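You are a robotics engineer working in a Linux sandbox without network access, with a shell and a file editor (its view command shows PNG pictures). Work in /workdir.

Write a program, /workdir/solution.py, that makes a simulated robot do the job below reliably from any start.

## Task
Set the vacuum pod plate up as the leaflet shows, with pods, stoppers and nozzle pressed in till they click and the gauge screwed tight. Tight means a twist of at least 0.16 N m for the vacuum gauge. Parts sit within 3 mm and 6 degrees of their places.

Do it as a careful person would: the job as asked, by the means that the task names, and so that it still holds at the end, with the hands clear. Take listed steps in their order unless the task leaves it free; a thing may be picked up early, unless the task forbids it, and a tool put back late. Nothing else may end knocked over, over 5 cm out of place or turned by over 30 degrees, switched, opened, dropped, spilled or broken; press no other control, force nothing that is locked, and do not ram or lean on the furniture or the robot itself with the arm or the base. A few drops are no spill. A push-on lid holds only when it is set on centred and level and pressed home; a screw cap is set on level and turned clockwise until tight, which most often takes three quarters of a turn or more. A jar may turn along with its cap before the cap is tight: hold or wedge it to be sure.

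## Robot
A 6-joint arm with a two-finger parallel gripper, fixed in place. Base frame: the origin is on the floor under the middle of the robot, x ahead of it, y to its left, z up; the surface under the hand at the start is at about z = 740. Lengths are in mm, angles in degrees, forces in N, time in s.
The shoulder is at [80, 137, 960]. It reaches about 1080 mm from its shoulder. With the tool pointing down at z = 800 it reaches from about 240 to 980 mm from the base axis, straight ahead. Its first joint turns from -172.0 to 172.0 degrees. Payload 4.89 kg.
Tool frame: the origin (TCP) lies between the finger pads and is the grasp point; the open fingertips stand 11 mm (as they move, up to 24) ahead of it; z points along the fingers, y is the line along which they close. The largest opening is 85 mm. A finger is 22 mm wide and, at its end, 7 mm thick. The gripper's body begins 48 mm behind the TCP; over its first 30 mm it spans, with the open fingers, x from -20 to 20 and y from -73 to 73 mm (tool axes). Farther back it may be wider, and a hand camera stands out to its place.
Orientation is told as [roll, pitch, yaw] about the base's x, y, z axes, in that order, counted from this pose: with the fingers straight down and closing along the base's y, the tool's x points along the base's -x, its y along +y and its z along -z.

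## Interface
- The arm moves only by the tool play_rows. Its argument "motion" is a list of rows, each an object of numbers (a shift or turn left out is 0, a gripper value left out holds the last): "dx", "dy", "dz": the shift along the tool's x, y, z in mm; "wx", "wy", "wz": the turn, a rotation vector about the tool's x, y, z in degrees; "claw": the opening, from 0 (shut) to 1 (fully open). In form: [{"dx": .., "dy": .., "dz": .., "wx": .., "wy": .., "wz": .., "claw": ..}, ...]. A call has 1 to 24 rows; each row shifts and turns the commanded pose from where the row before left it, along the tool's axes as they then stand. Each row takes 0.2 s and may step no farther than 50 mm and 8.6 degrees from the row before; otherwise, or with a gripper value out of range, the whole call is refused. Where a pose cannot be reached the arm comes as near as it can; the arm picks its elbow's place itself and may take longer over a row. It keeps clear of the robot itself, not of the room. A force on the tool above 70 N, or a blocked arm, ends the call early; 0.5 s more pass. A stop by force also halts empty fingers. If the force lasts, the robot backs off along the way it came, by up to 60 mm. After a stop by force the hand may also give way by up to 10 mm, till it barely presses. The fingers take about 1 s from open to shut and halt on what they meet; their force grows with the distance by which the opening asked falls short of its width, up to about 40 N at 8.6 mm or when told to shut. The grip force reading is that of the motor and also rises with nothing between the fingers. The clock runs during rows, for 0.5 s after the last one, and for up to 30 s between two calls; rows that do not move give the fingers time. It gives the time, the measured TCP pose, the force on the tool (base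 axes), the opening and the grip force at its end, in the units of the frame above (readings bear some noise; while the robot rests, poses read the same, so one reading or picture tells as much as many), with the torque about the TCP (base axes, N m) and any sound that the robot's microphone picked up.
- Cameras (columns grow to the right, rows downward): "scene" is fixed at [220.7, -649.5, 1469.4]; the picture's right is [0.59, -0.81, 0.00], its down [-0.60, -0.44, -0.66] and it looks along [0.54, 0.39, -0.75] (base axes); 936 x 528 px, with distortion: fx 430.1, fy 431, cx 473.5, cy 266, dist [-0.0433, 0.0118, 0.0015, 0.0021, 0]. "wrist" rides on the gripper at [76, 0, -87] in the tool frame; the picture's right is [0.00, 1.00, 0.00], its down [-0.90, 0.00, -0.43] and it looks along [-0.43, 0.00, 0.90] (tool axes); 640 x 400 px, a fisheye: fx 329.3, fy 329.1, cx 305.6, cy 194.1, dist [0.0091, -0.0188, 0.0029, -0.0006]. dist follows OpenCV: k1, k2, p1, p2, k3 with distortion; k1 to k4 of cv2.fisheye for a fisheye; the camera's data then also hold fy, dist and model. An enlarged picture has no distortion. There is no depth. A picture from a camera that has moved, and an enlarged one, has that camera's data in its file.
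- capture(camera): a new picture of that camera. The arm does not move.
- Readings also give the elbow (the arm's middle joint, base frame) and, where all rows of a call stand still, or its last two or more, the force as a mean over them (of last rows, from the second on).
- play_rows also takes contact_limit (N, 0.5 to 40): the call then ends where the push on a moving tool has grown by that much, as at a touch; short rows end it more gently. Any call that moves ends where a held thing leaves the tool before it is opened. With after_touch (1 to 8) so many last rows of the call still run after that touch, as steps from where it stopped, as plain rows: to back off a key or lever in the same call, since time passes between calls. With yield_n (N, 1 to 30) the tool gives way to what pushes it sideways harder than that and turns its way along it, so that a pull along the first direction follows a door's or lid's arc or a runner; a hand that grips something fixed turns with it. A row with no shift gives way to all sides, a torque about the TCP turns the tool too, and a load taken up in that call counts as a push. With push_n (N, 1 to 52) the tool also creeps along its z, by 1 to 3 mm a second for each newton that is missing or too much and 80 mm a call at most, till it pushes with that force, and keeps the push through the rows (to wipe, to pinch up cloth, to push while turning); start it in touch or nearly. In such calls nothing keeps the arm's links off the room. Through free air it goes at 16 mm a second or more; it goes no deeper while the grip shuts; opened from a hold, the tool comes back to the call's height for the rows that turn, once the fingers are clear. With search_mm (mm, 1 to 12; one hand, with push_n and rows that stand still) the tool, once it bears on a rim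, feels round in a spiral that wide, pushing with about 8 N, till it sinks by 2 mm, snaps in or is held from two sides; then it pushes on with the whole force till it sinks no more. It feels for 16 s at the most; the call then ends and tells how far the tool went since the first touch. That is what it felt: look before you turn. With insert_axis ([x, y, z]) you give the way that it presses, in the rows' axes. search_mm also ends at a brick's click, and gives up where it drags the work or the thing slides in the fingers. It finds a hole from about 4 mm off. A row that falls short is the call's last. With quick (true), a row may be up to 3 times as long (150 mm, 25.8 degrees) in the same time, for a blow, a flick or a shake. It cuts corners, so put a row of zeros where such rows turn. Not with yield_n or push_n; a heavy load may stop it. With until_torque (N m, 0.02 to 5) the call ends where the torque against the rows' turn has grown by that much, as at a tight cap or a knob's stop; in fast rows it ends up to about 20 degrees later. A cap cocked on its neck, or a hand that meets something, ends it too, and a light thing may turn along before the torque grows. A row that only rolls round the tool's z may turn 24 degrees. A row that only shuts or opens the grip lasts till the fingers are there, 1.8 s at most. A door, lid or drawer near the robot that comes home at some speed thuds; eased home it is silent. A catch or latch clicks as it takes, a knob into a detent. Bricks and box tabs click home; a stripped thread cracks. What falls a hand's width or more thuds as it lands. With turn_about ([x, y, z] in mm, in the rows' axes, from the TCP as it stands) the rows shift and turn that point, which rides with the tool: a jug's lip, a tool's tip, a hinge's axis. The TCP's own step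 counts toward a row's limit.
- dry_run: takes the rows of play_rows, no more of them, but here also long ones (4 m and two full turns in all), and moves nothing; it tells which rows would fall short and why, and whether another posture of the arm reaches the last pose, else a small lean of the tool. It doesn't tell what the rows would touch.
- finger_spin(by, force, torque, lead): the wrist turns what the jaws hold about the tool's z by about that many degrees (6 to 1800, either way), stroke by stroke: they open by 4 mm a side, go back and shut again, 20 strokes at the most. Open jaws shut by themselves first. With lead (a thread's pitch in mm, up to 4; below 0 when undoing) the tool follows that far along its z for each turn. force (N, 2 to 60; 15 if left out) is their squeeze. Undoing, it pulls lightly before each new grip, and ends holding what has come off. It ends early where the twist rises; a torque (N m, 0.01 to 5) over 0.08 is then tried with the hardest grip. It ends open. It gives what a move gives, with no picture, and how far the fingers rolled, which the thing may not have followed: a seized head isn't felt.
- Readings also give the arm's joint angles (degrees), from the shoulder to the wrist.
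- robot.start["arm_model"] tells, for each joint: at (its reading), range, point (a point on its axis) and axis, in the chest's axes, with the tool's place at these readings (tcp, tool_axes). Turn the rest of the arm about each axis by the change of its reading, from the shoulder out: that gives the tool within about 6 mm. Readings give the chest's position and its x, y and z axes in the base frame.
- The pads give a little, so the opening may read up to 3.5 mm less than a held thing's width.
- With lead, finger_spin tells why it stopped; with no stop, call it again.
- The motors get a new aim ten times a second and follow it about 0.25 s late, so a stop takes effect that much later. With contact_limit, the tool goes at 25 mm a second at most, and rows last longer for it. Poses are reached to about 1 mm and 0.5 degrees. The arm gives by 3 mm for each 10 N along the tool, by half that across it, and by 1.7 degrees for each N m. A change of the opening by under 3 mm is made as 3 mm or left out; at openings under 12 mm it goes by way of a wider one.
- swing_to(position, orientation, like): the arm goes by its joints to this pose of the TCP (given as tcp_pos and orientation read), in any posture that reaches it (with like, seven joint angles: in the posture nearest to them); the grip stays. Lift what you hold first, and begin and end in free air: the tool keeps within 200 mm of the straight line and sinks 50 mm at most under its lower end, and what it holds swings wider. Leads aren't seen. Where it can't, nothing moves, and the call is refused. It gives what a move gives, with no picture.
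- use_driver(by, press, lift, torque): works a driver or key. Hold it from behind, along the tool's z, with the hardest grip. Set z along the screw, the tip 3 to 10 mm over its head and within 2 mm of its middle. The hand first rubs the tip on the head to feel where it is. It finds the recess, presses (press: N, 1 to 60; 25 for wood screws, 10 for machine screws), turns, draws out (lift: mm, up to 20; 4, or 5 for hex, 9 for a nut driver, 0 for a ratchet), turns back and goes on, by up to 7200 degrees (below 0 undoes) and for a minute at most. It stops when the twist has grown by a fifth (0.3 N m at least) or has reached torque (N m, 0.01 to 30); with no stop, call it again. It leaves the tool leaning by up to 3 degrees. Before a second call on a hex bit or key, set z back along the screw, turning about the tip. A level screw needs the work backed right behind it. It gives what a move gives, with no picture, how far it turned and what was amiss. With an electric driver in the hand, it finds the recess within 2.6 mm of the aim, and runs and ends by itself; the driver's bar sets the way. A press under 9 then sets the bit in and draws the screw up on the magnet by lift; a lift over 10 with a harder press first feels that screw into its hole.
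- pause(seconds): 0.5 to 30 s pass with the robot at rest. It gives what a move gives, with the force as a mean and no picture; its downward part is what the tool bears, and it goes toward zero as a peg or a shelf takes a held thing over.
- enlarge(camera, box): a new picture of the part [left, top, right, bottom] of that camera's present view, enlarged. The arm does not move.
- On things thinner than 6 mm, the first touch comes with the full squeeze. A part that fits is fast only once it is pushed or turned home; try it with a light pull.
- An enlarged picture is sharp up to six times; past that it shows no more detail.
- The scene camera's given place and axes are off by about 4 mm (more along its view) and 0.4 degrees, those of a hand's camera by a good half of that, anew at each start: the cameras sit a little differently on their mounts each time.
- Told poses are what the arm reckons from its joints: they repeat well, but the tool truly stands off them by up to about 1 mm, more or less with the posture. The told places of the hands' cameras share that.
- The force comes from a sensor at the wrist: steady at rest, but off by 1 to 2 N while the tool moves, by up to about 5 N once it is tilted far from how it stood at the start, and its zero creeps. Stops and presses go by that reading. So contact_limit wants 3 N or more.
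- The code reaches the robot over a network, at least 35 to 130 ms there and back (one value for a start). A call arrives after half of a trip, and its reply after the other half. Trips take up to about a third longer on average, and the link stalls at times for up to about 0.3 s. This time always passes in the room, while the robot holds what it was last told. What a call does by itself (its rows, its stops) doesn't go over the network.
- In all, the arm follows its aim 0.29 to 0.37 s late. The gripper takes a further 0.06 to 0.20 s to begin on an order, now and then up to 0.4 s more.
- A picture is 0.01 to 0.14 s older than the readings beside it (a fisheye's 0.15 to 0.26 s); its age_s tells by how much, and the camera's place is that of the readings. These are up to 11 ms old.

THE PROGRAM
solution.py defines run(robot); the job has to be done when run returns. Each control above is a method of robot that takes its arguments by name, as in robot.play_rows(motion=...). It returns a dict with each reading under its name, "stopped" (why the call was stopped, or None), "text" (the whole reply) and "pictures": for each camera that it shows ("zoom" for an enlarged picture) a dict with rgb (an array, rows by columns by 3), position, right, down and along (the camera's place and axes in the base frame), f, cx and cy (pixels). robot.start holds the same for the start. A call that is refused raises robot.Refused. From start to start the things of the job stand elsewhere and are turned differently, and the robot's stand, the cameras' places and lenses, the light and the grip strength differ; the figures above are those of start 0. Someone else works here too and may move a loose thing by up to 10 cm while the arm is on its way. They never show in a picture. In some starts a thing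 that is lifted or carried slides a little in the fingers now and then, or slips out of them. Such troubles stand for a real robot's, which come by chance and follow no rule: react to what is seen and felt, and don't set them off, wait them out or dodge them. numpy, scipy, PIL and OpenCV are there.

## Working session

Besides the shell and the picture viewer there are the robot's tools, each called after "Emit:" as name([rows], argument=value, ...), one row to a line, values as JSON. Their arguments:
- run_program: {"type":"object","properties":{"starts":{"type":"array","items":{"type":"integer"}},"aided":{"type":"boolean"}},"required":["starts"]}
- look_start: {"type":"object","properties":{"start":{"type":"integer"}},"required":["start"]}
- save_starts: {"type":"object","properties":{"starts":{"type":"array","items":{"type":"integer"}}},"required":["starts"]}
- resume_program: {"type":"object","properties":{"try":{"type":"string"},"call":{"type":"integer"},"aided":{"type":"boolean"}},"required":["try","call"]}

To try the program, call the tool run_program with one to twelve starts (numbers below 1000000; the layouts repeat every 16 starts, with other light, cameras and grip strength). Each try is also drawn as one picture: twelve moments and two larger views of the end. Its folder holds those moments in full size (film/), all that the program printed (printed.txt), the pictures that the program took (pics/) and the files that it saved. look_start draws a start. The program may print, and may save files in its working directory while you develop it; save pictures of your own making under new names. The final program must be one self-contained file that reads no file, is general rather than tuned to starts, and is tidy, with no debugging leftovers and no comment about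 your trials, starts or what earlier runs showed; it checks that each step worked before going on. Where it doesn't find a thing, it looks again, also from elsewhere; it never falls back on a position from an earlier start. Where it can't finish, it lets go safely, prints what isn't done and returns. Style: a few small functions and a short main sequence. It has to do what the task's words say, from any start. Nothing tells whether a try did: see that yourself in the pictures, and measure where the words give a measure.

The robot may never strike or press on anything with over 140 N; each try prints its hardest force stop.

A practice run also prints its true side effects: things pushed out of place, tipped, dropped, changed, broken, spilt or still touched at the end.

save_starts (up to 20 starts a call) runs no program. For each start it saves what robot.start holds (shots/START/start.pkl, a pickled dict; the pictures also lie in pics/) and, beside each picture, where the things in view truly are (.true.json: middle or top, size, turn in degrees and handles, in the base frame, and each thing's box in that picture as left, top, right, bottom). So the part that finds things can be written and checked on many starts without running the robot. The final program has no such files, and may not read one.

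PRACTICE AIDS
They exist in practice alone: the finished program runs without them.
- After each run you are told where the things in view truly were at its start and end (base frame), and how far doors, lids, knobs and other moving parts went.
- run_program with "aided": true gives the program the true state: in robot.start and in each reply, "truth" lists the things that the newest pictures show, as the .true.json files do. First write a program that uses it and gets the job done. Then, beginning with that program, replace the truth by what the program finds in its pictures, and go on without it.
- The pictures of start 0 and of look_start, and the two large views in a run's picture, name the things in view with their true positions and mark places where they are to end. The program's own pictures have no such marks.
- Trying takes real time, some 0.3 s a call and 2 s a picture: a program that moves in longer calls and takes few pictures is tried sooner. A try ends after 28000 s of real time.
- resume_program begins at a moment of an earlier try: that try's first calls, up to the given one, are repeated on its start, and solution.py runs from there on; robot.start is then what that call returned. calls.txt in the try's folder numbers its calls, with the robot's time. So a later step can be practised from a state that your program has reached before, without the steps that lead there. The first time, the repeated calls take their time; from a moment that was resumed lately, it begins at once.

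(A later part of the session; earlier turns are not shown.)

View /tmp/m.png

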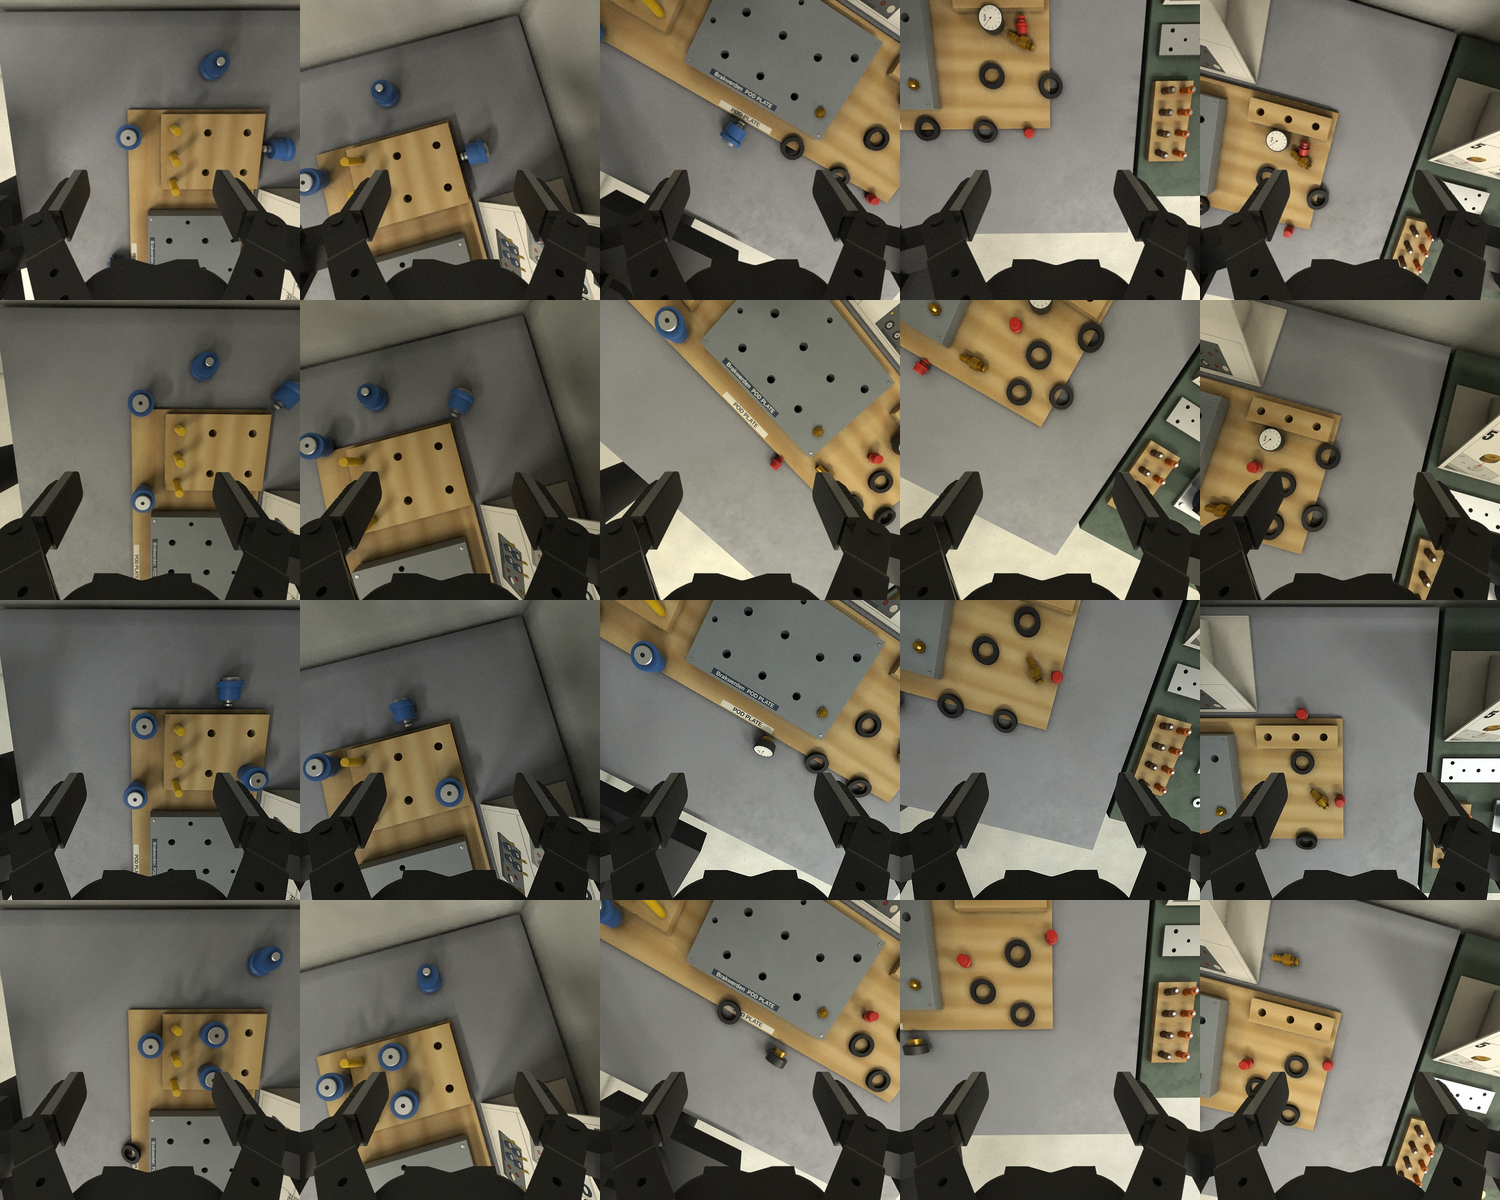

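View /tmp/m2.png

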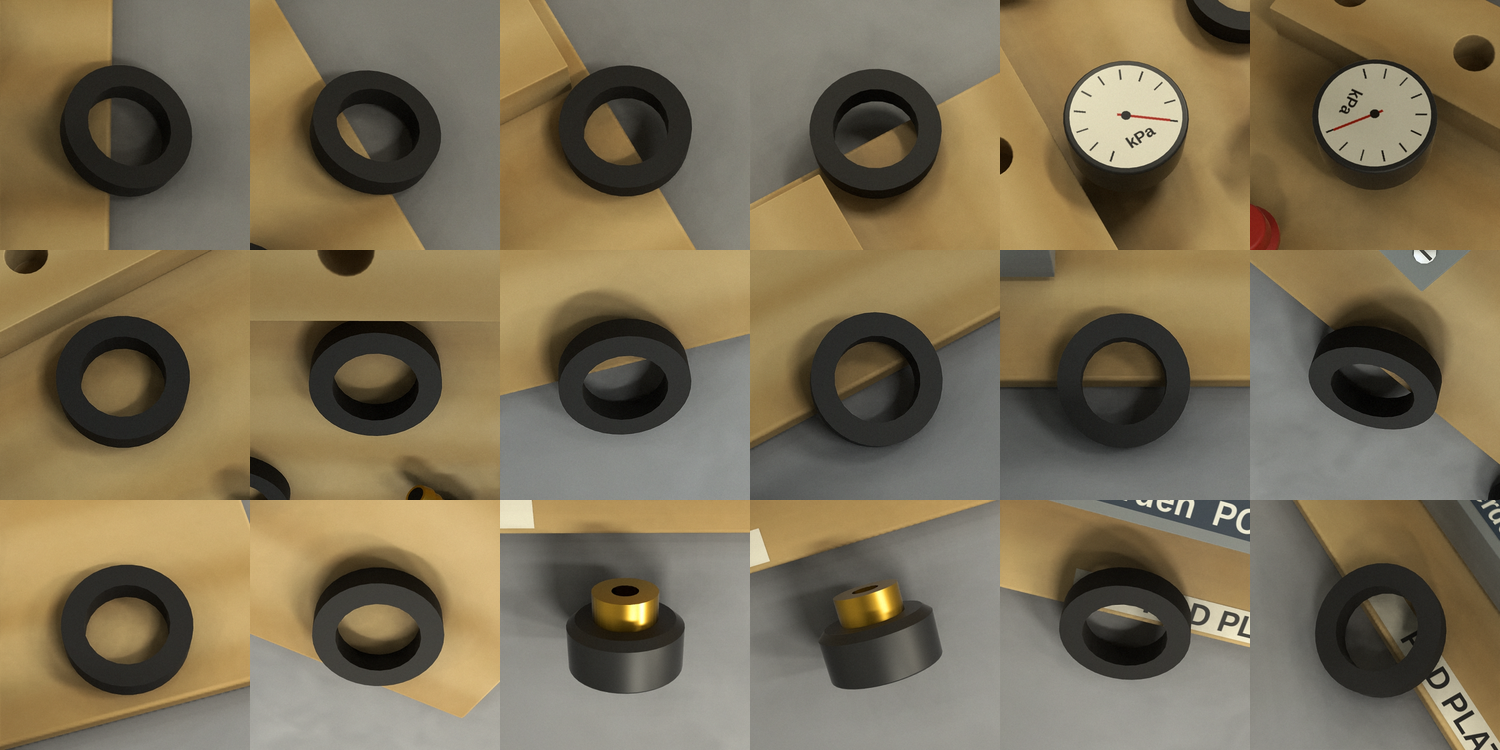

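```bash
cd /workdir/dev; ls; cat mk.sh; cat p1_model.py
```

```text
ba.py
base0.py
cal0.npy
dbg.py
e1.py
e2.py
e3.py
e4.py
e5.py
e6.py
mk.sh
mont.py
p1_model.py
p2_vision.py
p3_arm.py
p4_plan.py
rect.py
truth.py
#!/bin/bash
cd /workdir/dev; cat "$@" > /workdir/solution.py
"""Sets up the vacuum pod plate in the leaflet's order, guided by the hand camera.

Once the plate is found, all places are in its frame: the origin is in the middle of its top,
x runs along it towards the gauge stud, y towards the leaflet, z up. Units: mm, degrees, N.
"""
import itertools
from dataclasses import dataclass
from functools import lru_cache

import cv2
import numpy as np
from numpy.linalg import inv, norm
from scipy.optimize import least_squares
from scipy.spatial.transform import Rotation

# ---------------------------------------------------------------- the parts and the bench

BLUE, RED, BRASS, YELLOW, DARK, WHITE, STEEL = range(1, 8)


@dataclass(frozen=True)
class Kind:
    """A turned part. Its z axis runs from the end that goes in first to its top."""
    name: str
    colour: int
    shape: tuple       # slices: (z from, z to, radius from, radius to, material)
    tilts: tuple       # the tilts at which it comes to rest
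    grips: tuple       # (z, width) where the pads can take it
    bore: float = 0.0

    @property
    def length(self):
        return self.shape[-1][1]

    @property
    def radius(self):
        return max(max(piece[2:4]) for piece in self.shape)


def stem(material):
    return ((0, 1.5, 6.2, 7.6, material), (1.5, 5, 7.6, 7.6, material),
            (5, 7.5, 7.7, 7.7, STEEL), (7.5, 14, 7.6, 7.6, material))


GAUGE = Kind("gauge", DARK, ((0, 10, 11, 11, BRASS), (10, 31.9, 23.5, 23.5, DARK),
                             (31.9, 32, 21.4, 21.4, WHITE)),
             (0, 53, 91, 180), ((22, 47),))
STOPPER = Kind("stopper", RED, stem(RED) + ((14, 17.3, 12.5, 12.5, RED), (17.3, 19, 12.5, 10, RED),
                                            (19, 29, 10, 10, RED), (29, 30, 10, 9, RED)),
               (0, 70, 103, 180), ((25, 20), (15.7, 25)))
POD = Kind("pod", BLUE, stem(STEEL) + ((14, 38, 22, 22, BLUE), (38, 41.5, 22, 26, BLUE),
                                       (41.5, 50, 26, 26, BLUE), (50, 55.5, 16, 16, STEEL),
                                       (55.5, 57, 16, 14.5, STEEL)),
           (0, 82, 180), ((45.7, 52), (24, 44)))
RING = Kind("ring", DARK, ((0, 10, 26, 26, DARK),), (0, 90), ((5, 52),), bore=16.6)
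PIN = Kind("pin", YELLOW, ((0, 1, 4, 5, STEEL), (1, 14, 5, 5, STEEL), (14, 72, 8, 8, YELLOW),
                           (72, 73, 8, 7, YELLOW)),
           (0, 90, 180), ((58, 16), (42, 16)))
NOZZLE = Kind("nozzle", BRASS, stem(BRASS) + ((14, 29.5, 11.9, 11.9, BRASS), (29.5, 30.5, 6.2, 6.2, BRASS))
              + tuple((z, z + 5.875, 7.5, 6.3, BRASS) for z in (30.5, 36.375, 42.25, 48.125)),
              (0, 91, 180), ((22, 24),))
KINDS = (GAUGE, STOPPER, POD, RING, PIN, NOZZLE)

STUD = (128, -62)
STOPPER_PORTS = ((65, 25), (65, -60))
POD_PORTS = ((-95, 25), (-15, 25), (-95, -60), (-15, -60))
PIN_HOLES = ((-95, 90), (-15, 90), (-143, -18))
NOZZLE_PORT = (128, 60)
HOLES = np.array([(*xy, 0) for xy in STOPPER_PORTS + POD_PORTS + (NOZZLE_PORT,) + PIN_HOLES], float)
HOLE_RADII = (8.0,) * 7 + (5.2,) * 3

TABLE_TOP = -37
ROUGH_TABLE_HEIGHT = 740
SUPPORTS = np.array([[(-620, -430, -200), (1500, 400, TABLE_TOP)],    # table
                     [(-400, -155, -40), (400, 145, -28)],            # board
                     [(-395, -80, -40), (-205, 140, -10)],            # pod rack
                     [(215, 85, -40), (385, 125, -10)],               # small rack
                     [(-160, -110, -40), (160, 110, 0)]], float)      # plate
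ROOM = np.array([[(116, -74, 0), (140, -50, 15)],                     # stud
                 [(-900, -2000, -800), (-605, 600, 1500)],            # side wall
                 [(-900, 372, -800), (1500, 600, 1500)],              # back wall
                 [(-540, 75, 600), (700, 400, 900)],                  # shelf
                 [(-540, 200, 440), (700, 400, 600)],                 # its brackets
                 [(605, -430, -40), (1500, 150, 90)],                 # things on the next bench
                 [(605, 90, -40), (1500, 400, 290)]], float)          # leaflets on it
LEAFLET_FOOT, LEAFLET_LEAN = (0, 163, TABLE_TOP), 28.6
LEAFLET = np.array([(-212, 0, 0), (212, 150, 308)], float)

# ---------------------------------------------------------------- geometry

X, Y, Z = np.eye(3)


def frame(shift=(0, 0, 0), turn=(0, 0, 0)):
    """4 x 4 poses from shifts and rotation vectors."""
    shift, turn = np.broadcast_arrays(np.asarray(shift, float), np.asarray(turn, float))
    pose = np.tile(np.eye(4), shift.shape[:-1] + (1, 1))
    turns = Rotation.from_rotvec(turn.reshape(-1, 3).copy(), degrees=True)
    pose[..., :3, :3] = turns.as_matrix().reshape(shift.shape + (3,))
    pose[..., :3, 3] = shift
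    return pose


def turned(axis, angles):
    return frame(turn=np.multiply.outer(angles, axis))


def from_axes(x, y, z, origin):
    pose = frame(origin)
    pose[..., :3, :3] = np.stack([x, y, z], -1)
    return pose


def turn_of(pose):
    return Rotation.from_matrix(pose[:3, :3]).as_rotvec(degrees=True)


def carry(pose, points):
    return np.asarray(points, float) @ np.swapaxes(pose[..., :3, :3], -1, -2) + pose[..., None, :3, 3]


def unit(vectors):
    return vectors / np.maximum(norm(vectors, axis=-1, keepdims=True), 1e-9)


def angle(a, b):
    return np.degrees(np.arccos(np.clip(np.sum(unit(a) * unit(b), -1), -1, 1)))


def circle(radius, z=0.0, count=48):
    around = np.linspace(0, 2 * np.pi, count, endpoint=False)
    return np.c_[radius * np.cos(around), radius * np.sin(around), np.full(count, z)]


def grid(*axes):
    return np.array(list(itertools.product(*axes)), float)


DOWN = turned(Y, 180)
LEAFLET_POSE = frame(LEAFLET_FOOT, -LEAFLET_LEAN * X)


@dataclass(eq=False)
class Part:
    kind: Kind
    pose: np.ndarray
    match: float = 1.0

    @property
    def axis(self):
        return unit(self.pose[:3, 2])

    @property
    def middle(self):
        return self.pose[:3, 3] + self.axis * self.kind.length / 2

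    @property
    def tilt(self):
        return angle(self.axis, Z)

    def distance(self, points):
        """How far the points lie outside the part."""
        offset = points - self.pose[:3, 3]
        along = offset @ self.axis
        out = np.sqrt(np.maximum(np.sum(offset ** 2, -1) - along ** 2, 0))
        gaps = [np.hypot(np.maximum(out - np.interp(along, (z0, z1), (r0, r1)), 0),
                         np.maximum(np.maximum(z0 - along, along - z1), 0))
                for z0, z1, r0, r1, _ in self.kind.shape]
        return np.min(gaps, 0)


def posed(middle, axis, kind):
    """The pose of a part with that middle and axis; its y axis is level."""
    level = unit(np.cross(Z, axis)) if abs(axis[2]) < 0.99999 else Y
    level = unit(level - axis * (level @ axis))
    return from_axes(np.cross(level, axis), level, axis, middle - axis * kind.length / 2)


@lru_cache(None)
def skin(kind):
    """Points on the part's rims, as spheres (x, y, z, radius)."""
    rims = {(r, z) for z0, z1, r0, r1, _ in kind.shape for r, z in ((r0, z0), (r1, z1))}
    points = np.vstack([circle(r, z, 16) for r, z in sorted(rims)])
    return np.c_[points, np.zeros(len(points))]


def support_height(point):
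    over = np.all((SUPPORTS[:, 0, :2] <= point[:2]) & (point[:2] <= SUPPORTS[:, 1, :2]), 1)
    return SUPPORTS[over, 1, 2].max(initial=TABLE_TOP)


# ---------------------------------------------------------------- the robot's shape

def fingertip(gap):
    """How far the fingertips stand ahead of the TCP at this opening."""
    return np.sqrt(57.15 ** 2 - (gap / 2 - 4.9) ** 2) - 32.0


def mirrored(spheres):
    return np.vstack([spheres, spheres * (1, -1, 1, 1)])


def pad_spheres(gap):
    rim = np.vstack([grid((-11, 11), np.arange(-37, -2, 4.25)), grid(np.linspace(-8.5, 8.5, 5), (0,)),
                     grid((-3.7, 3.7), (-7, -15, -23, -31))])
    return mirrored(np.array([(x, gap / 2 + y, fingertip(gap) + z, 0) for x, z in rim for y in (0, 7)]))


def linkage_spheres(gap):
    """One finger's back, outer link and inner link."""
    y, z = gap / 2, fingertip(gap)
    back = grid((-4, 4), (y + 9,), z - np.arange(10, 40, 7), (5,))
    outer = np.linspace((y + 21, z - 47), (55 + gap / 12, -66 - gap / 5), 5)
    inner = np.linspace((y + 9, z - 45), (13, -75), 5)
    return np.vstack([back, [(x, *yz, 11) for yz in outer for x in (-7, 7)],
                      [(x, *yz, 9) for yz in inner for x in (-12, 12)]])


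BODY = np.vstack([grid((0,), (-16, 0, 16), (-70, -86), (24,)),               # palm
                  np.c_[circle(28, -108, 10), np.full(10, 14)],              # the housing's rim
                  grid((0,), (0,), np.arange(-130, -280, -24), (46,)),       # housing and last joint
                  [(82, 0, -96, 26), (58, 0, -110, 14)],                     # camera and its strut
                  grid((-43,), (-8, 8), (-90, -108), (19,))])                # box opposite it


@lru_cache(None)
def hand_spheres(gap):
    return np.vstack([pad_spheres(gap), mirrored(linkage_spheres(gap)), BODY])


def wrist_of(shoulder, position, z):
    """The wrist's middle and the arm's directions (ahead, sideways, last link) for a tool axis."""
    wrist = position - 242 * z
    span = wrist - shoulder
    heading = (np.arctan2(span[..., 1], span[..., 0])
               - np.arcsin(np.minimum(134 / norm(span[..., :2], axis=-1), 1)))
    ahead = np.stack([np.cos(heading), np.sin(heading), 0 * heading], -1)
    side = np.cross(Z, ahead)
    return wrist, ahead, side, unit(np.cross(z, side))


def posture(shoulder, tools):
    """For each tool pose: is it in easy reach, the last joint's angle, and the links as spheres."""
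    x, z = tools[:, :3, 0], tools[:, :3, 2]
    wrist, ahead, side, link = wrist_of(shoulder, tools[:, :3, 3], z)
    knuckle = wrist - 100 * link
    out, up = np.sum((knuckle - shoulder) * ahead, 1), knuckle[:, 2] - shoulder[2]
    bend = np.arccos(np.clip((out ** 2 + up ** 2 - 425 ** 2 - 392 ** 2) / (2 * 425 * 392), -1, 1))
    lean = np.arctan2(out, up) - np.arctan2(392 * np.sin(bend), 425 + 392 * np.cos(bend))
    elbow = shoulder + 425 * (np.sin(lean)[:, None] * ahead + np.cos(lean)[:, None] * Z)
    roll = np.degrees(np.arctan2(np.sum(np.cross(x, link) * z, 1), -np.sum(x * link, 1)))
    easy = ((bend > np.radians(14)) & (bend < np.radians(150)) & (out > 110) & (abs(roll) < 168)
            & (abs(np.sum(z * side, 1)) < 0.9) & (z[:, 2] < -0.4))
    centres = np.concatenate([np.linspace(elbow, knuckle - 127 * side, 9), [elbow + 137 * side],
                              np.linspace(knuckle - 150 * side, knuckle, 5),
                              np.linspace(knuckle - 25 * link, wrist, 4)]).swapaxes(0, 1)
    return easy, roll, centres, np.r_[np.linspace(75, 55, 9), 75, np.full(9, 52)]


def rolled(shoulder, positions, z, rolls):
    """Tool poses from their positions, z axes and the last joint's angles."""
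    link = wrist_of(shoulder, positions, z)[3]
    return from_axes(-link, np.cross(link, z), z, positions) @ turned(Z, rolls)


def block_distance(points, block):
    return norm(np.maximum(np.maximum(block[0] - points, points - block[1]), 0), axis=-1)


def clearance(centres, radii, parts, blocks=np.vstack([SUPPORTS, ROOM]), horizon=30.0):
    """For each set of spheres, how near it comes to the bench, the room and the parts."""
    low, high = (centres - radii[:, None]).min((0, 1)) - horizon, (centres + radii[:, None]).max((0, 1)) + horizon
    gap = block_distance(carry(inv(LEAFLET_POSE), centres), LEAFLET)
    for block in blocks:
        if np.all(block[0] < high) and np.all(block[1] > low):
            gap = np.minimum(gap, block_distance(centres, block))
    for part in parts:
        near = norm(centres - part.middle, axis=-1) - radii < horizon + 45
        gap[near] = np.minimum(gap[near], part.distance(centres[near]) - 1.0)
    return np.minimum((gap - radii).min(1), horizon)
```

```bash
cd /workdir/dev; cat p2_vision.py p3_arm.py
```

```text
# ---------------------------------------------------------------- pictures

def ramp(values, low, high):
    return np.clip((values - low) / (high - low), 0, 1)


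def sample(image, pixels):
    pixels = pixels.astype(np.float32)
    return cv2.remap(image, pixels[..., 0], pixels[..., 1], cv2.INTER_LINEAR)


def fill(image, pixels, value):
    cv2.fillConvexPoly(image, cv2.convexHull(np.int32(np.clip(pixels, -3e4, 3e4) * 16 + 0.5)), value, cv2.LINE_8, 4)


def camera_pose(picture):
    pose = from_axes(picture["right"], picture["down"], picture["along"], picture["position"])
    return frame(pose[:3, 3], turn_of(pose))


class View:
    """An enlarged picture and the pose of the camera that took it."""

    def __init__(self, picture, pose):
        self.rgb = picture["rgb"].astype(np.float32)
        self.f, self.centre = picture["f"], np.array([picture["cx"], picture["cy"]])
        self.pose = pose

    def pixels(self, points):
        local = (points - self.pose[:3, 3]) @ self.pose[:3, :3]
        return local[..., :2] / np.maximum(local[..., 2:], 1.0) * self.f + self.centre

    def onto(self, pixels, plane):
        """Where the pixels' rays meet the xy plane of the pose `plane`, in that pose's axes."""
        camera = inv(plane) @ self.pose
        rays = (pixels - self.centre) / self.f @ camera[:3, :2].T + camera[:3, 2]
        reach = -camera[2, 3] / rays[..., 2:]
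        return camera[:3, 3] + rays * np.where(reach > 0, reach, 1e5)


def edge_offsets(profiles, steps):
    """Where each profile falls most steeply, near falls first, and how far it falls there."""
    slope = -np.gradient(cv2.GaussianBlur(profiles, (7, 1), 1.2), axis=1)
    best = np.argmax((slope * (1 - 0.5 * (steps / steps[-1]) ** 2))[:, 1:-1], 1) + 1
    before, peak, after = (slope[np.arange(len(best)), best + k] for k in (-1, 0, 1))
    fine = np.clip(0.5 * (after - before) / np.maximum(2 * peak - before - after, 1e-6), -0.5, 0.5)
    return steps[best] + fine * (steps[1] - steps[0]), before + peak + after


# ---------------------------------------------------------------- finding the plate

def dark_spots(view):
    """Small dark spots on the level of the plate's top, as complex numbers x + iy."""
    height, width = view.rgb.shape[:2]
    middle = view.onto(np.array([width, height]) / 2, frame())
    xs, ys = np.meshgrid(middle[0] + np.arange(-600, 600, 2.0), middle[1] + np.arange(-600, 600, 2.0))
    level = sample(view.rgb.mean(2), view.pixels(np.dstack([xs, ys, 0 * xs])))
    level = np.log(cv2.GaussianBlur(level, (0, 0), 1.2) + 10)
    around = np.min([np.roll(level, (round(y), round(x)), (0, 1)) for x, y, _ in circle(7.5, count=12)], 0)
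    depth = around - level
    peaks = np.flatnonzero((depth == cv2.dilate(depth, np.ones((9, 9)))) & (depth > 0.12))
    return (xs + 1j * ys).ravel()[peaks[np.argsort(-depth.ravel()[peaks])[:70]]]


def spot_plate(view):
    """The plate's pose from the pattern of its holes, or None."""
    spots, holes = dark_spots(view), HOLES[:, 0] + 1j * HOLES[:, 1]
    best, best_pairs = 0, None
    for a, b in itertools.combinations(holes[:7], 2):
        spans = spots[None, :] - spots[:, None]
        for i, j in np.argwhere(abs(abs(spans) - abs(b - a)) < 5):
            misses = abs((spots[i] + (holes - a) * spans[i, j] / (b - a))[:, None] - spots)
            hit = misses.min(1) < 5
            if hit.sum() > best:
                best, best_pairs = hit.sum(), (holes[hit], spots[misses.argmin(1)[hit]])
    if best < 8:
        return None
    model, seen = best_pairs
    turn = np.angle(np.sum((seen - seen.mean()) * np.conj(model - model.mean())))
    origin = seen.mean() - model.mean() * np.exp(1j * turn)
    return frame((origin.real, origin.imag, 0), np.degrees(turn) * Z)


def hole_pixels(view, plate):
    """(hole, pixel of its middle) for every hole whose whole rim shows."""
    grey, outward, found = view.rgb.mean(2), circle(1), []
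    for hole, radius in zip(HOLES, HOLE_RADII):
        middle = hole.copy()
        for reach in (3.5, 2.0, 1.2):
            steps = np.linspace(-reach, reach, 25)
            profiles = sample(grey, view.pixels(carry(plate, middle + outward[:, None] * (radius + steps[:, None]))))
            offsets = edge_offsets(-np.log(profiles + 100), steps)[0]
            fit = least_squares(lambda v: outward[:, :2] @ v[:2] + v[2] - offsets, np.zeros(3),
                                loss="cauchy", f_scale=reach / 6)
            middle[:2] += fit.x[:2]
        if np.mean(abs(fit.fun) < 0.3) > 0.85 and abs(fit.x[2]) < 0.5:
            found.append((hole, view.pixels(carry(plate, middle))[0]))
    return found


# ---------------------------------------------------------------- the arm and its camera

class Setback(Exception):
    """A step did not work out."""


def tool_pose(reading):
    turn = Rotation.from_euler("xyz", reading["orientation"], degrees=True).as_rotvec(degrees=True)
    return frame(reading["tcp_pos"], turn) @ DOWN


def as_row(step, **extra):
    return dict(zip(("dx", "dy", "dz", "wx", "wy", "wz"), map(float, (*step[:3, 3], *turn_of(step)))), **extra)


STILL = {"dz": 0.0}
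FULL_GAP = 85


class Arm:
    """The robot, with all poses in the plate's frame."""

    def __init__(self, robot):
        self.robot = robot
        self.base = frame((0, 0, TABLE_TOP - ROUGH_TABLE_HEIGHT))
        self.lens = robot.start["pictures"]["wrist"]
        self.told_mount = inv(tool_pose(robot.start)) @ camera_pose(self.lens)
        self.mount = self.told_mount
        self.shoulder_in_base = np.add(robot.start["chest position"], robot.start["arm_model"]["point"][0])
        self.note(robot.start)

    def note(self, reading):
        self.reading, self.in_base, self.gap = reading, tool_pose(reading), reading["finger_gap"]
        return reading

    @property
    def pose(self):
        return self.base @ self.in_base

    @property
    def shoulder(self):
        return carry(self.base, self.shoulder_in_base)[0]

    def play(self, rows, **options):
        """Plays the rows; tells whether they ran to their end."""
        for first in range(0, len(rows), 24):
            if self.note(self.robot.play_rows(motion=rows[first:first + 24], **options))["stopped"]:
                return False
        return True

    def follow(self, poses, gap=None, rest=0, **options):
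        poses = [self.pose, *poses]
        claw = {} if gap is None else {"claw": gap / FULL_GAP}
        return self.play([as_row(inv(a) @ b, **claw) for a, b in zip(poses, poses[1:])] + [STILL] * rest, **options)

    def slide(self, goal, step=20.0, **options):
        """Moves straight to a near pose."""
        way = inv(self.pose) @ goal
        count = int(max(norm(way[:3, 3]) / step, norm(turn_of(way)) / 6)) + 1
        shares = np.arange(1, count + 1)[:, None] / count
        return self.follow(self.pose @ frame(shares * way[:3, 3], shares * turn_of(way)), **options)

    def set_gap(self, gap):
        self.play([{"claw": gap / FULL_GAP}])

    def photograph(self, point=None, radius=None, box=None):
        """An enlarged picture from the hand camera, of a box or of what lies round a point."""
        lens = self.lens
        height, width = lens["rgb"].shape[:2]
        if box is None:
            local = carry(inv(self.pose @ self.mount), point)[0]
            pixel = (lens["cx"], lens["cy"]) + unit(local[:2]) * lens["f"] * np.radians(angle(local, Z))
            half = np.clip(lens["f"] * np.arctan(radius / norm(local)), 54, height / 2)
            pixel = np.clip(pixel, half, (width - half, height - half))
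            box = (*(pixel - half), *(pixel + half))
        picture = self.robot.enlarge(camera="wrist", box=[int(round(v)) for v in box])["pictures"]["zoom"]
        self.in_base = camera_pose(picture) @ inv(self.told_mount)
        return View(picture, self.pose @ self.mount)
```

```bash
cd /workdir/dev; cat p4_plan.py; cat e6.py; cat dbg.py; cat mont.py; cat truth.py; cat rect.py
```

```text
# ---------------------------------------------------------------- planning

def freedom(arm, tools, spheres, parts):
    """The clearance of hand and arm at each tool pose; negative where it is out of reach."""
    easy, _, links, radii = posture(arm.shoulder, tools)
    gaps = np.full(len(tools), -99.0)
    if easy.any():
        gaps[easy] = np.minimum(clearance(links[easy], radii, parts),
                                clearance(carry(tools[easy], spheres[:, :3]), spheres[:, 3], parts))
    return gaps


def sweep(arm, a, b):
    """Poses from a to b, a row apart, that keep the last joint inside its range."""
    rolls = posture(arm.shoulder, np.array([a, b]))[1]
    for count in itertools.count(1 + int(norm(b[:3, 3] - a[:3, 3]) / 45)):
        axes = unit(np.linspace(a[:3, 2], b[:3, 2], count + 1))
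        poses = rolled(arm.shoulder, np.linspace(a[:3, 3], b[:3, 3], count + 1), axes, np.linspace(*rolls, count + 1))
        if Rotation.from_matrix((inv(poses[:-1]) @ poses[1:])[:, :3, :3]).magnitude().max() < np.radians(8.3):
            return poses[1:]


def detours(arm, start, goal):
    """Lists of poses to pass on the way from start to goal, the shortest first."""
    def lifted(pose, height):
        return frame(max(height - pose[2, 3], 0) * Z) @ pose

    def drawn_in(pose, height):
        return frame(70 * unit((arm.shoulder - pose[:3, 3]) * (1, 1, 0))) @ lifted(pose, height)

    rolls = posture(arm.shoulder, np.array([start, goal]))[1]
    yield []
    for height, rise in itertools.product((70, 120, 180), (lifted, drawn_in)):
        yield [rise(start, height), rise(goal, height)]
    for height, rise in itertools.product((120, 180), (lifted, drawn_in)):
        hubs = [(np.clip(pose[0, 3], -330, 330), -130, height) for pose in (start, goal)]
        yield [rise(start, height), *rolled(arm.shoulder, np.array(hubs), np.array([-Z, -Z]), rolls), rise(goal, height)]


def route(arm, start, goal, spheres, parts):
    """Poses along a clear way from start to goal, or None."""
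    ends = freedom(arm, np.array([start, goal]), spheres, parts)
    for stops in detours(arm, start, goal):
        stops = [start, *stops, goal]
        poses = np.concatenate([sweep(arm, a, b) for a, b in zip(stops, stops[1:]) if b is goal or abs(a - b).max() > 1e-3])
        before = np.concatenate([[start], poses[:-1]])
        checks = np.concatenate([poses, (before + poses) / 2])
        away = [norm(checks[:, :3, 3] - end[:3, 3], axis=1) for end in (start, goal)]
        needed = np.minimum(15, np.minimum(ends[0] - 2 + 0.1 * away[0], ends[1] - 2 + 0.1 * away[1]))
        if np.all(freedom(arm, checks, spheres, parts) >= needed):
            return poses
    return None


def sight_poses(point, distance, slants):
    """Tool poses that show the point ahead of the fingers, slanted so far from straight above."""
    yaws, slants = grid(np.arange(0, 360, 15), slants).T
    camera = frame(point) @ turned(Z, yaws) @ turned(Y, -slants) @ DOWN @ frame(-distance * Z) @ turned(Y, 15)
    return camera @ frame((-76, 0, 87)), abs(slants)


def effort(arm, tools):
    """Roughly the number of rows that it takes to get to each pose."""
    rolls = posture(arm.shoulder, np.concatenate([[arm.pose], tools]))[1]
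    return (norm(tools[:, :3, 3] - arm.pose[:3, 3], axis=1) / 45
            + (abs(rolls[1:] - rolls[0]) + angle(tools[:, :3, 2], arm.pose[:3, 2])) / 8)


def travel(arm, goals, costs, parts, gap=None, load=np.zeros((0, 4))):
    """Goes to the cheapest goal that has a clear way, and returns its index."""
    spheres = np.vstack([hand_spheres(round(max(arm.gap, gap or 0))), load])
    for index in np.argsort(costs)[:12]:
        poses = route(arm, arm.pose, goals[index], spheres, parts) if np.isfinite(costs[index]) else None
        if poses is not None:
            if not arm.follow(poses, gap, rest=2):
                raise Setback(f"the arm stopped on its way ({arm.reading['stopped']})")
            return index
    raise Setback("there is no clear way")


def move_to_see(arm, point, distance, slants, parts, shun=None):
    """Takes the camera to where it sees the point; `shun` is a direction not to look from."""
    tools, slant = sight_poses(point, distance, slants)
    eyes = carry(tools, arm.mount[:3, 3])[:, 0]
    sight = np.linspace(eyes, point + 60 * unit(eyes - point), 12).swapaxes(0, 1)
    others = [part for part in parts if norm(part.middle - point) > 25]
    costs = effort(arm, tools) + 0.5 * abs(slant - abs(slants[0])) + 30 - clearance(sight, np.zeros(12), others)
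    if shun is not None:
        costs += 3 * np.maximum(40 - angle(eyes - point, shun), 0)
    costs[freedom(arm, tools, hand_spheres(FULL_GAP), parts) < 25] = np.inf
    travel(arm, tools, costs, parts, FULL_GAP)


# ---------------------------------------------------------------- the plate's frame

def search_views(arm):
    """Pictures that may show the plate: from the room's camera, then all round the hand."""
    height, width = arm.robot.start["pictures"]["scene"]["rgb"].shape[:2]
    for left in (width // 4, 0, width // 2):
        picture = arm.robot.enlarge(camera="scene", box=[left, 0, left + width // 2, height])["pictures"]["zoom"]
        yield View(picture, arm.base @ camera_pose(picture))
    height, width = arm.lens["rgb"].shape[:2]
    for roll in (None, -60, -120, 0, 60, 120, 165):
        if roll is not None:
            goal = rolled(arm.shoulder, arm.pose[:3, 3], arm.pose[:3, 2], roll)
            arm.follow(sweep(arm, arm.pose, goal), rest=2)
        for left in ((width - height) // 2, 0, width - height):
            yield arm.photograph(box=(left, 0, left + height, height))


def find_plate(arm):
    for view in search_views(arm):
        plate = spot_plate(view)
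        if plate is not None:
            arm.base = inv(plate) @ arm.base
            return
    raise Setback("the plate is not to be seen")


def calibrate(arm):
    """Views the holes from several sides to fix the plate's frame and how the camera really sits."""
    sights, mounts, greys = [], [], []
    for roll, slant in ((0, 15), (-120, -22), (-50, 32), (50, -22), (120, 25), (0, -10), (80, 10), (-80, 10)):
        tools, _ = sight_poses(np.array([0, 10, 0]), 370, [slant])
        costs = abs(posture(arm.shoulder, tools)[1] - roll)
        costs[freedom(arm, tools, hand_spheres(FULL_GAP), []) < 25] = np.inf
        travel(arm, tools, costs, [], FULL_GAP)
        told = arm.in_base
        view = arm.photograph(np.array([0, 10, 0]), 190)
        mounts.append(inv(told) @ arm.in_base @ arm.told_mount)
        plate = spot_plate(view)
        holes = [] if plate is None else hole_pixels(view, plate)
        if len(holes) >= 6:
            sights.append((view, view.pose, *map(np.array, zip(*holes))))
            greys.append(np.median(sample(view.rgb, view.pixels(carry(plate, HOLES[None, :6] + 25 * Y)))[0], 0))
        if len(sights) == 5:
            break
    if len(sights) < 3:
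        raise Setback("the plate's holes cannot be measured")

    def misses(v):
        for view, pose, _, _ in sights:
            view.pose = inv(frame(v[6:9], v[9] * Z)) @ pose @ frame(v[:3], v[3:6])
        return np.concatenate([(view.pixels(holes) - pixels).ravel() for view, _, holes, pixels in sights] + [v[:3] / 10])

    fit = least_squares(misses, np.zeros(10), loss="soft_l1", f_scale=0.5)
    if np.median(abs(fit.fun)) > 1:
        raise Setback("the views of the plate do not agree")
    arm.told_mount = frame(np.mean(mounts, 0)[:3, 3], turn_of(np.mean(mounts, 0)))
    arm.mount = arm.told_mount @ frame(fit.x[:3], fit.x[3:6])
    arm.base = inv(frame(fit.x[6:9], fit.x[9] * Z)) @ arm.base
    arm.grey = np.median(greys, 0)
    debug("calibrated", fit.x.round(2), len(sights), [len(s[2]) for s in sights], np.median(abs(fit.fun)).round(2), arm.grey)
def run(robot):
    arm=Arm(robot); data=[]
    find_plate(arm); debug('plate',inv(arm.base)[:3,3],turn_of(inv(arm.base)))
    calibrate(arm); debug('plate',inv(arm.base)[:3,3],turn_of(inv(arm.base)))
    def keep(v,name,**kw):
        data.append(dict(name=name,rgb=v.rgb.astype(np.uint8),f=v.f,cx=v.centre[0],cy=v.centre[1],pose=v.pose,tool=arm.pose,gap=arm.gap,**kw))
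    T=[]
    for t in robot.start['truth']:
        c=carry(arm.base,t['centre'])[0]
        if all(norm(c-x['c'])>5 for x in T): T.append(dict(t,c=c))
    for p in [(-400,-110),(-420,150),(0,-130),(400,-110),(420,160)]:
        p=np.array([*p,-25.]); move_to_see(arm,p,400,[0,15,-15,30,45],[]); keep(arm.photograph(p,280),'survey')
    n=0
    for t in sorted(T,key=lambda t:-t['c'][0]):
        if t['name'] in('vacuum gauge','hose nozzle','port stopper') or t['tilt'] or t['name']=='seal ring' and (n:=n+1)==1:
            try:
                move_to_see(arm,t['c'],250,[25,-25,12,40],[]); keep(arm.photograph(t['c'],180),'wide',t=t); v=arm.photograph(t['c'],48); keep(v,'near',t=t)
                move_to_see(arm,t['c'],230,[25,-25,12,40],[],shun=v.pose[:3,3]-t['c']); keep(arm.photograph(t['c'],48),'near2',t=t)
            except Setback as e: debug(t['name'],t['c'],e)
    pickle.dump(dict(data=data,truth=T,base=arm.base,mount=arm.mount,grey=arm.grey,shoulder=arm.shoulder),open('data.pkl','wb'))


import pickle, time
np.set_printoptions(suppress=True, precision=2, linewidth=200)
_LOG = open("log.txt", "w")
_T = [0.0]
def debug(*a):
    _LOG.write("%6.1f " % _T[0] + " ".join(str(x) for x in a) + "\n"); _LOG.flush()
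_note = Arm.note
def _note2(self, reading):
    _T[0] = reading["time_s"]
    return _note(self, reading)
Arm.note = _note2
import sys
from PIL import Image, ImageDraw
def mont(files,out,cols=3,w=None,labels=True):
    ims=[Image.open(f).convert('RGB') if isinstance(f,str) else f for f in files]
    if w: ims=[i.resize((w,int(i.height*w/i.width)),Image.LANCZOS) for i in ims]
    W=max(i.width for i in ims);H=max(i.height for i in ims)
    M=Image.new('RGB',(W*min(cols,len(ims)),H*((len(ims)+cols-1)//cols)))
    for k,i in enumerate(ims):
        M.paste(i,((k%cols)*W,(k//cols)*H))
        if labels and isinstance(files[k],str): ImageDraw.Draw(M).text(((k%cols)*W+3,(k//cols)*H+3),files[k].split('/')[-1][:-4],fill=(255,0,255))
    M.save(out)
if __name__=='__main__':
    mont(sys.argv[3:],'/tmp/m.png',int(sys.argv[1]),int(sys.argv[2]) or None)
import json,numpy as np
def things(i,cam='scene'): return json.load(open(f'/workdir/shots/{i}/pics/000_{cam}.true.json'))['things']
def frame(i):
    pins=[t for t in things(i%16) if t['name']=='stop pin']; a=np.radians(pins[0]['yaw'])
    u=np.array([np.cos(a),np.sin(a),0]); v=np.array([-np.sin(a),np.cos(a),0])
    c=np.mean([p['centre'] for p in pins],0)+300*u+55*v; c[2]=0
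    return c,u,v
import numpy as np, cv2, json
from PIL import Image
def load(path):
    c=json.load(open(path[:-4]+'.json')); c={k:(np.array(v) if isinstance(v,list) else v) for k,v in c.items()}
    c['rgb']=np.array(Image.open(path).convert('RGB')); return c
def proj(c,P):
    q=np.asarray(P,float)-c['position']; x,y,z=q@c['right'],q@c['down'],q@c['along']
    if c.get('model')=='fisheye':
        r=np.hypot(x,y); t=np.arctan2(r,z); k=c['dist']; td=t*(1+k[0]*t**2+k[1]*t**4+k[2]*t**6+k[3]*t**8)
        return np.stack([c['cx']+c['f']*td*x/r,c['cy']+c['fy']*td*y/r],-1)
    x=x/z;y=y/z
    if c.get('model')=='radial':
        k=c['dist']; r2=x*x+y*y; s=1+k[0]*r2+k[1]*r2**2+k[4]*r2**3
        x,y=x*s+2*k[2]*x*y+k[3]*(r2+2*x*x),y*s+k[2]*(r2+2*y*y)+2*k[3]*x*y
    return np.stack([c['cx']+c['f']*x,c['cy']+c.get('fy',c['f'])*y],-1)
def rect(c,O,u,v,hu,hv,s=10,grid=5):
    a=np.arange(-hu*s,hu*s)/s; b=np.arange(-hv*s,hv*s)/s
    P=np.array(O,float)+a[None,:,None]*np.array(u,float)+b[:,None,None]*np.array(v,float)
    m=proj(c,P).astype(np.float32)
    im=cv2.remap(c['rgb'],m[...,0],m[...,1],cv2.INTER_LINEAR)
    if grid:
        o=im.copy()
        for x in range(-int(hu//grid)*grid,int(hu)+1,grid):
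            X=int((x+hu)*s); cv2.line(o,(X,0),(X,o.shape[0]),(0,255,0),1); cv2.putText(im,str(x),(X-8,10),0,0.35,(255,255,255))
        for y in range(-int(hv//grid)*grid,int(hv)+1,grid):
            Y=int((y+hv)*s); cv2.line(o,(0,Y),(o.shape[1],Y),(0,255,0),1); cv2.putText(im,str(y),(0,Y+3),0,0.35,(255,255,255))
        im=cv2.addWeighted(im,.7,o,.3,0)
    return im
def unit(v): v=np.array(v,float); return v/np.linalg.norm(v)
def side(c,O,ax,hu,hv,s=10):
    ax=unit(ax); w=unit(np.cross(ax,np.array(O)-c['position']))
    return rect(c,O,ax,w,hu,hv,s)
```

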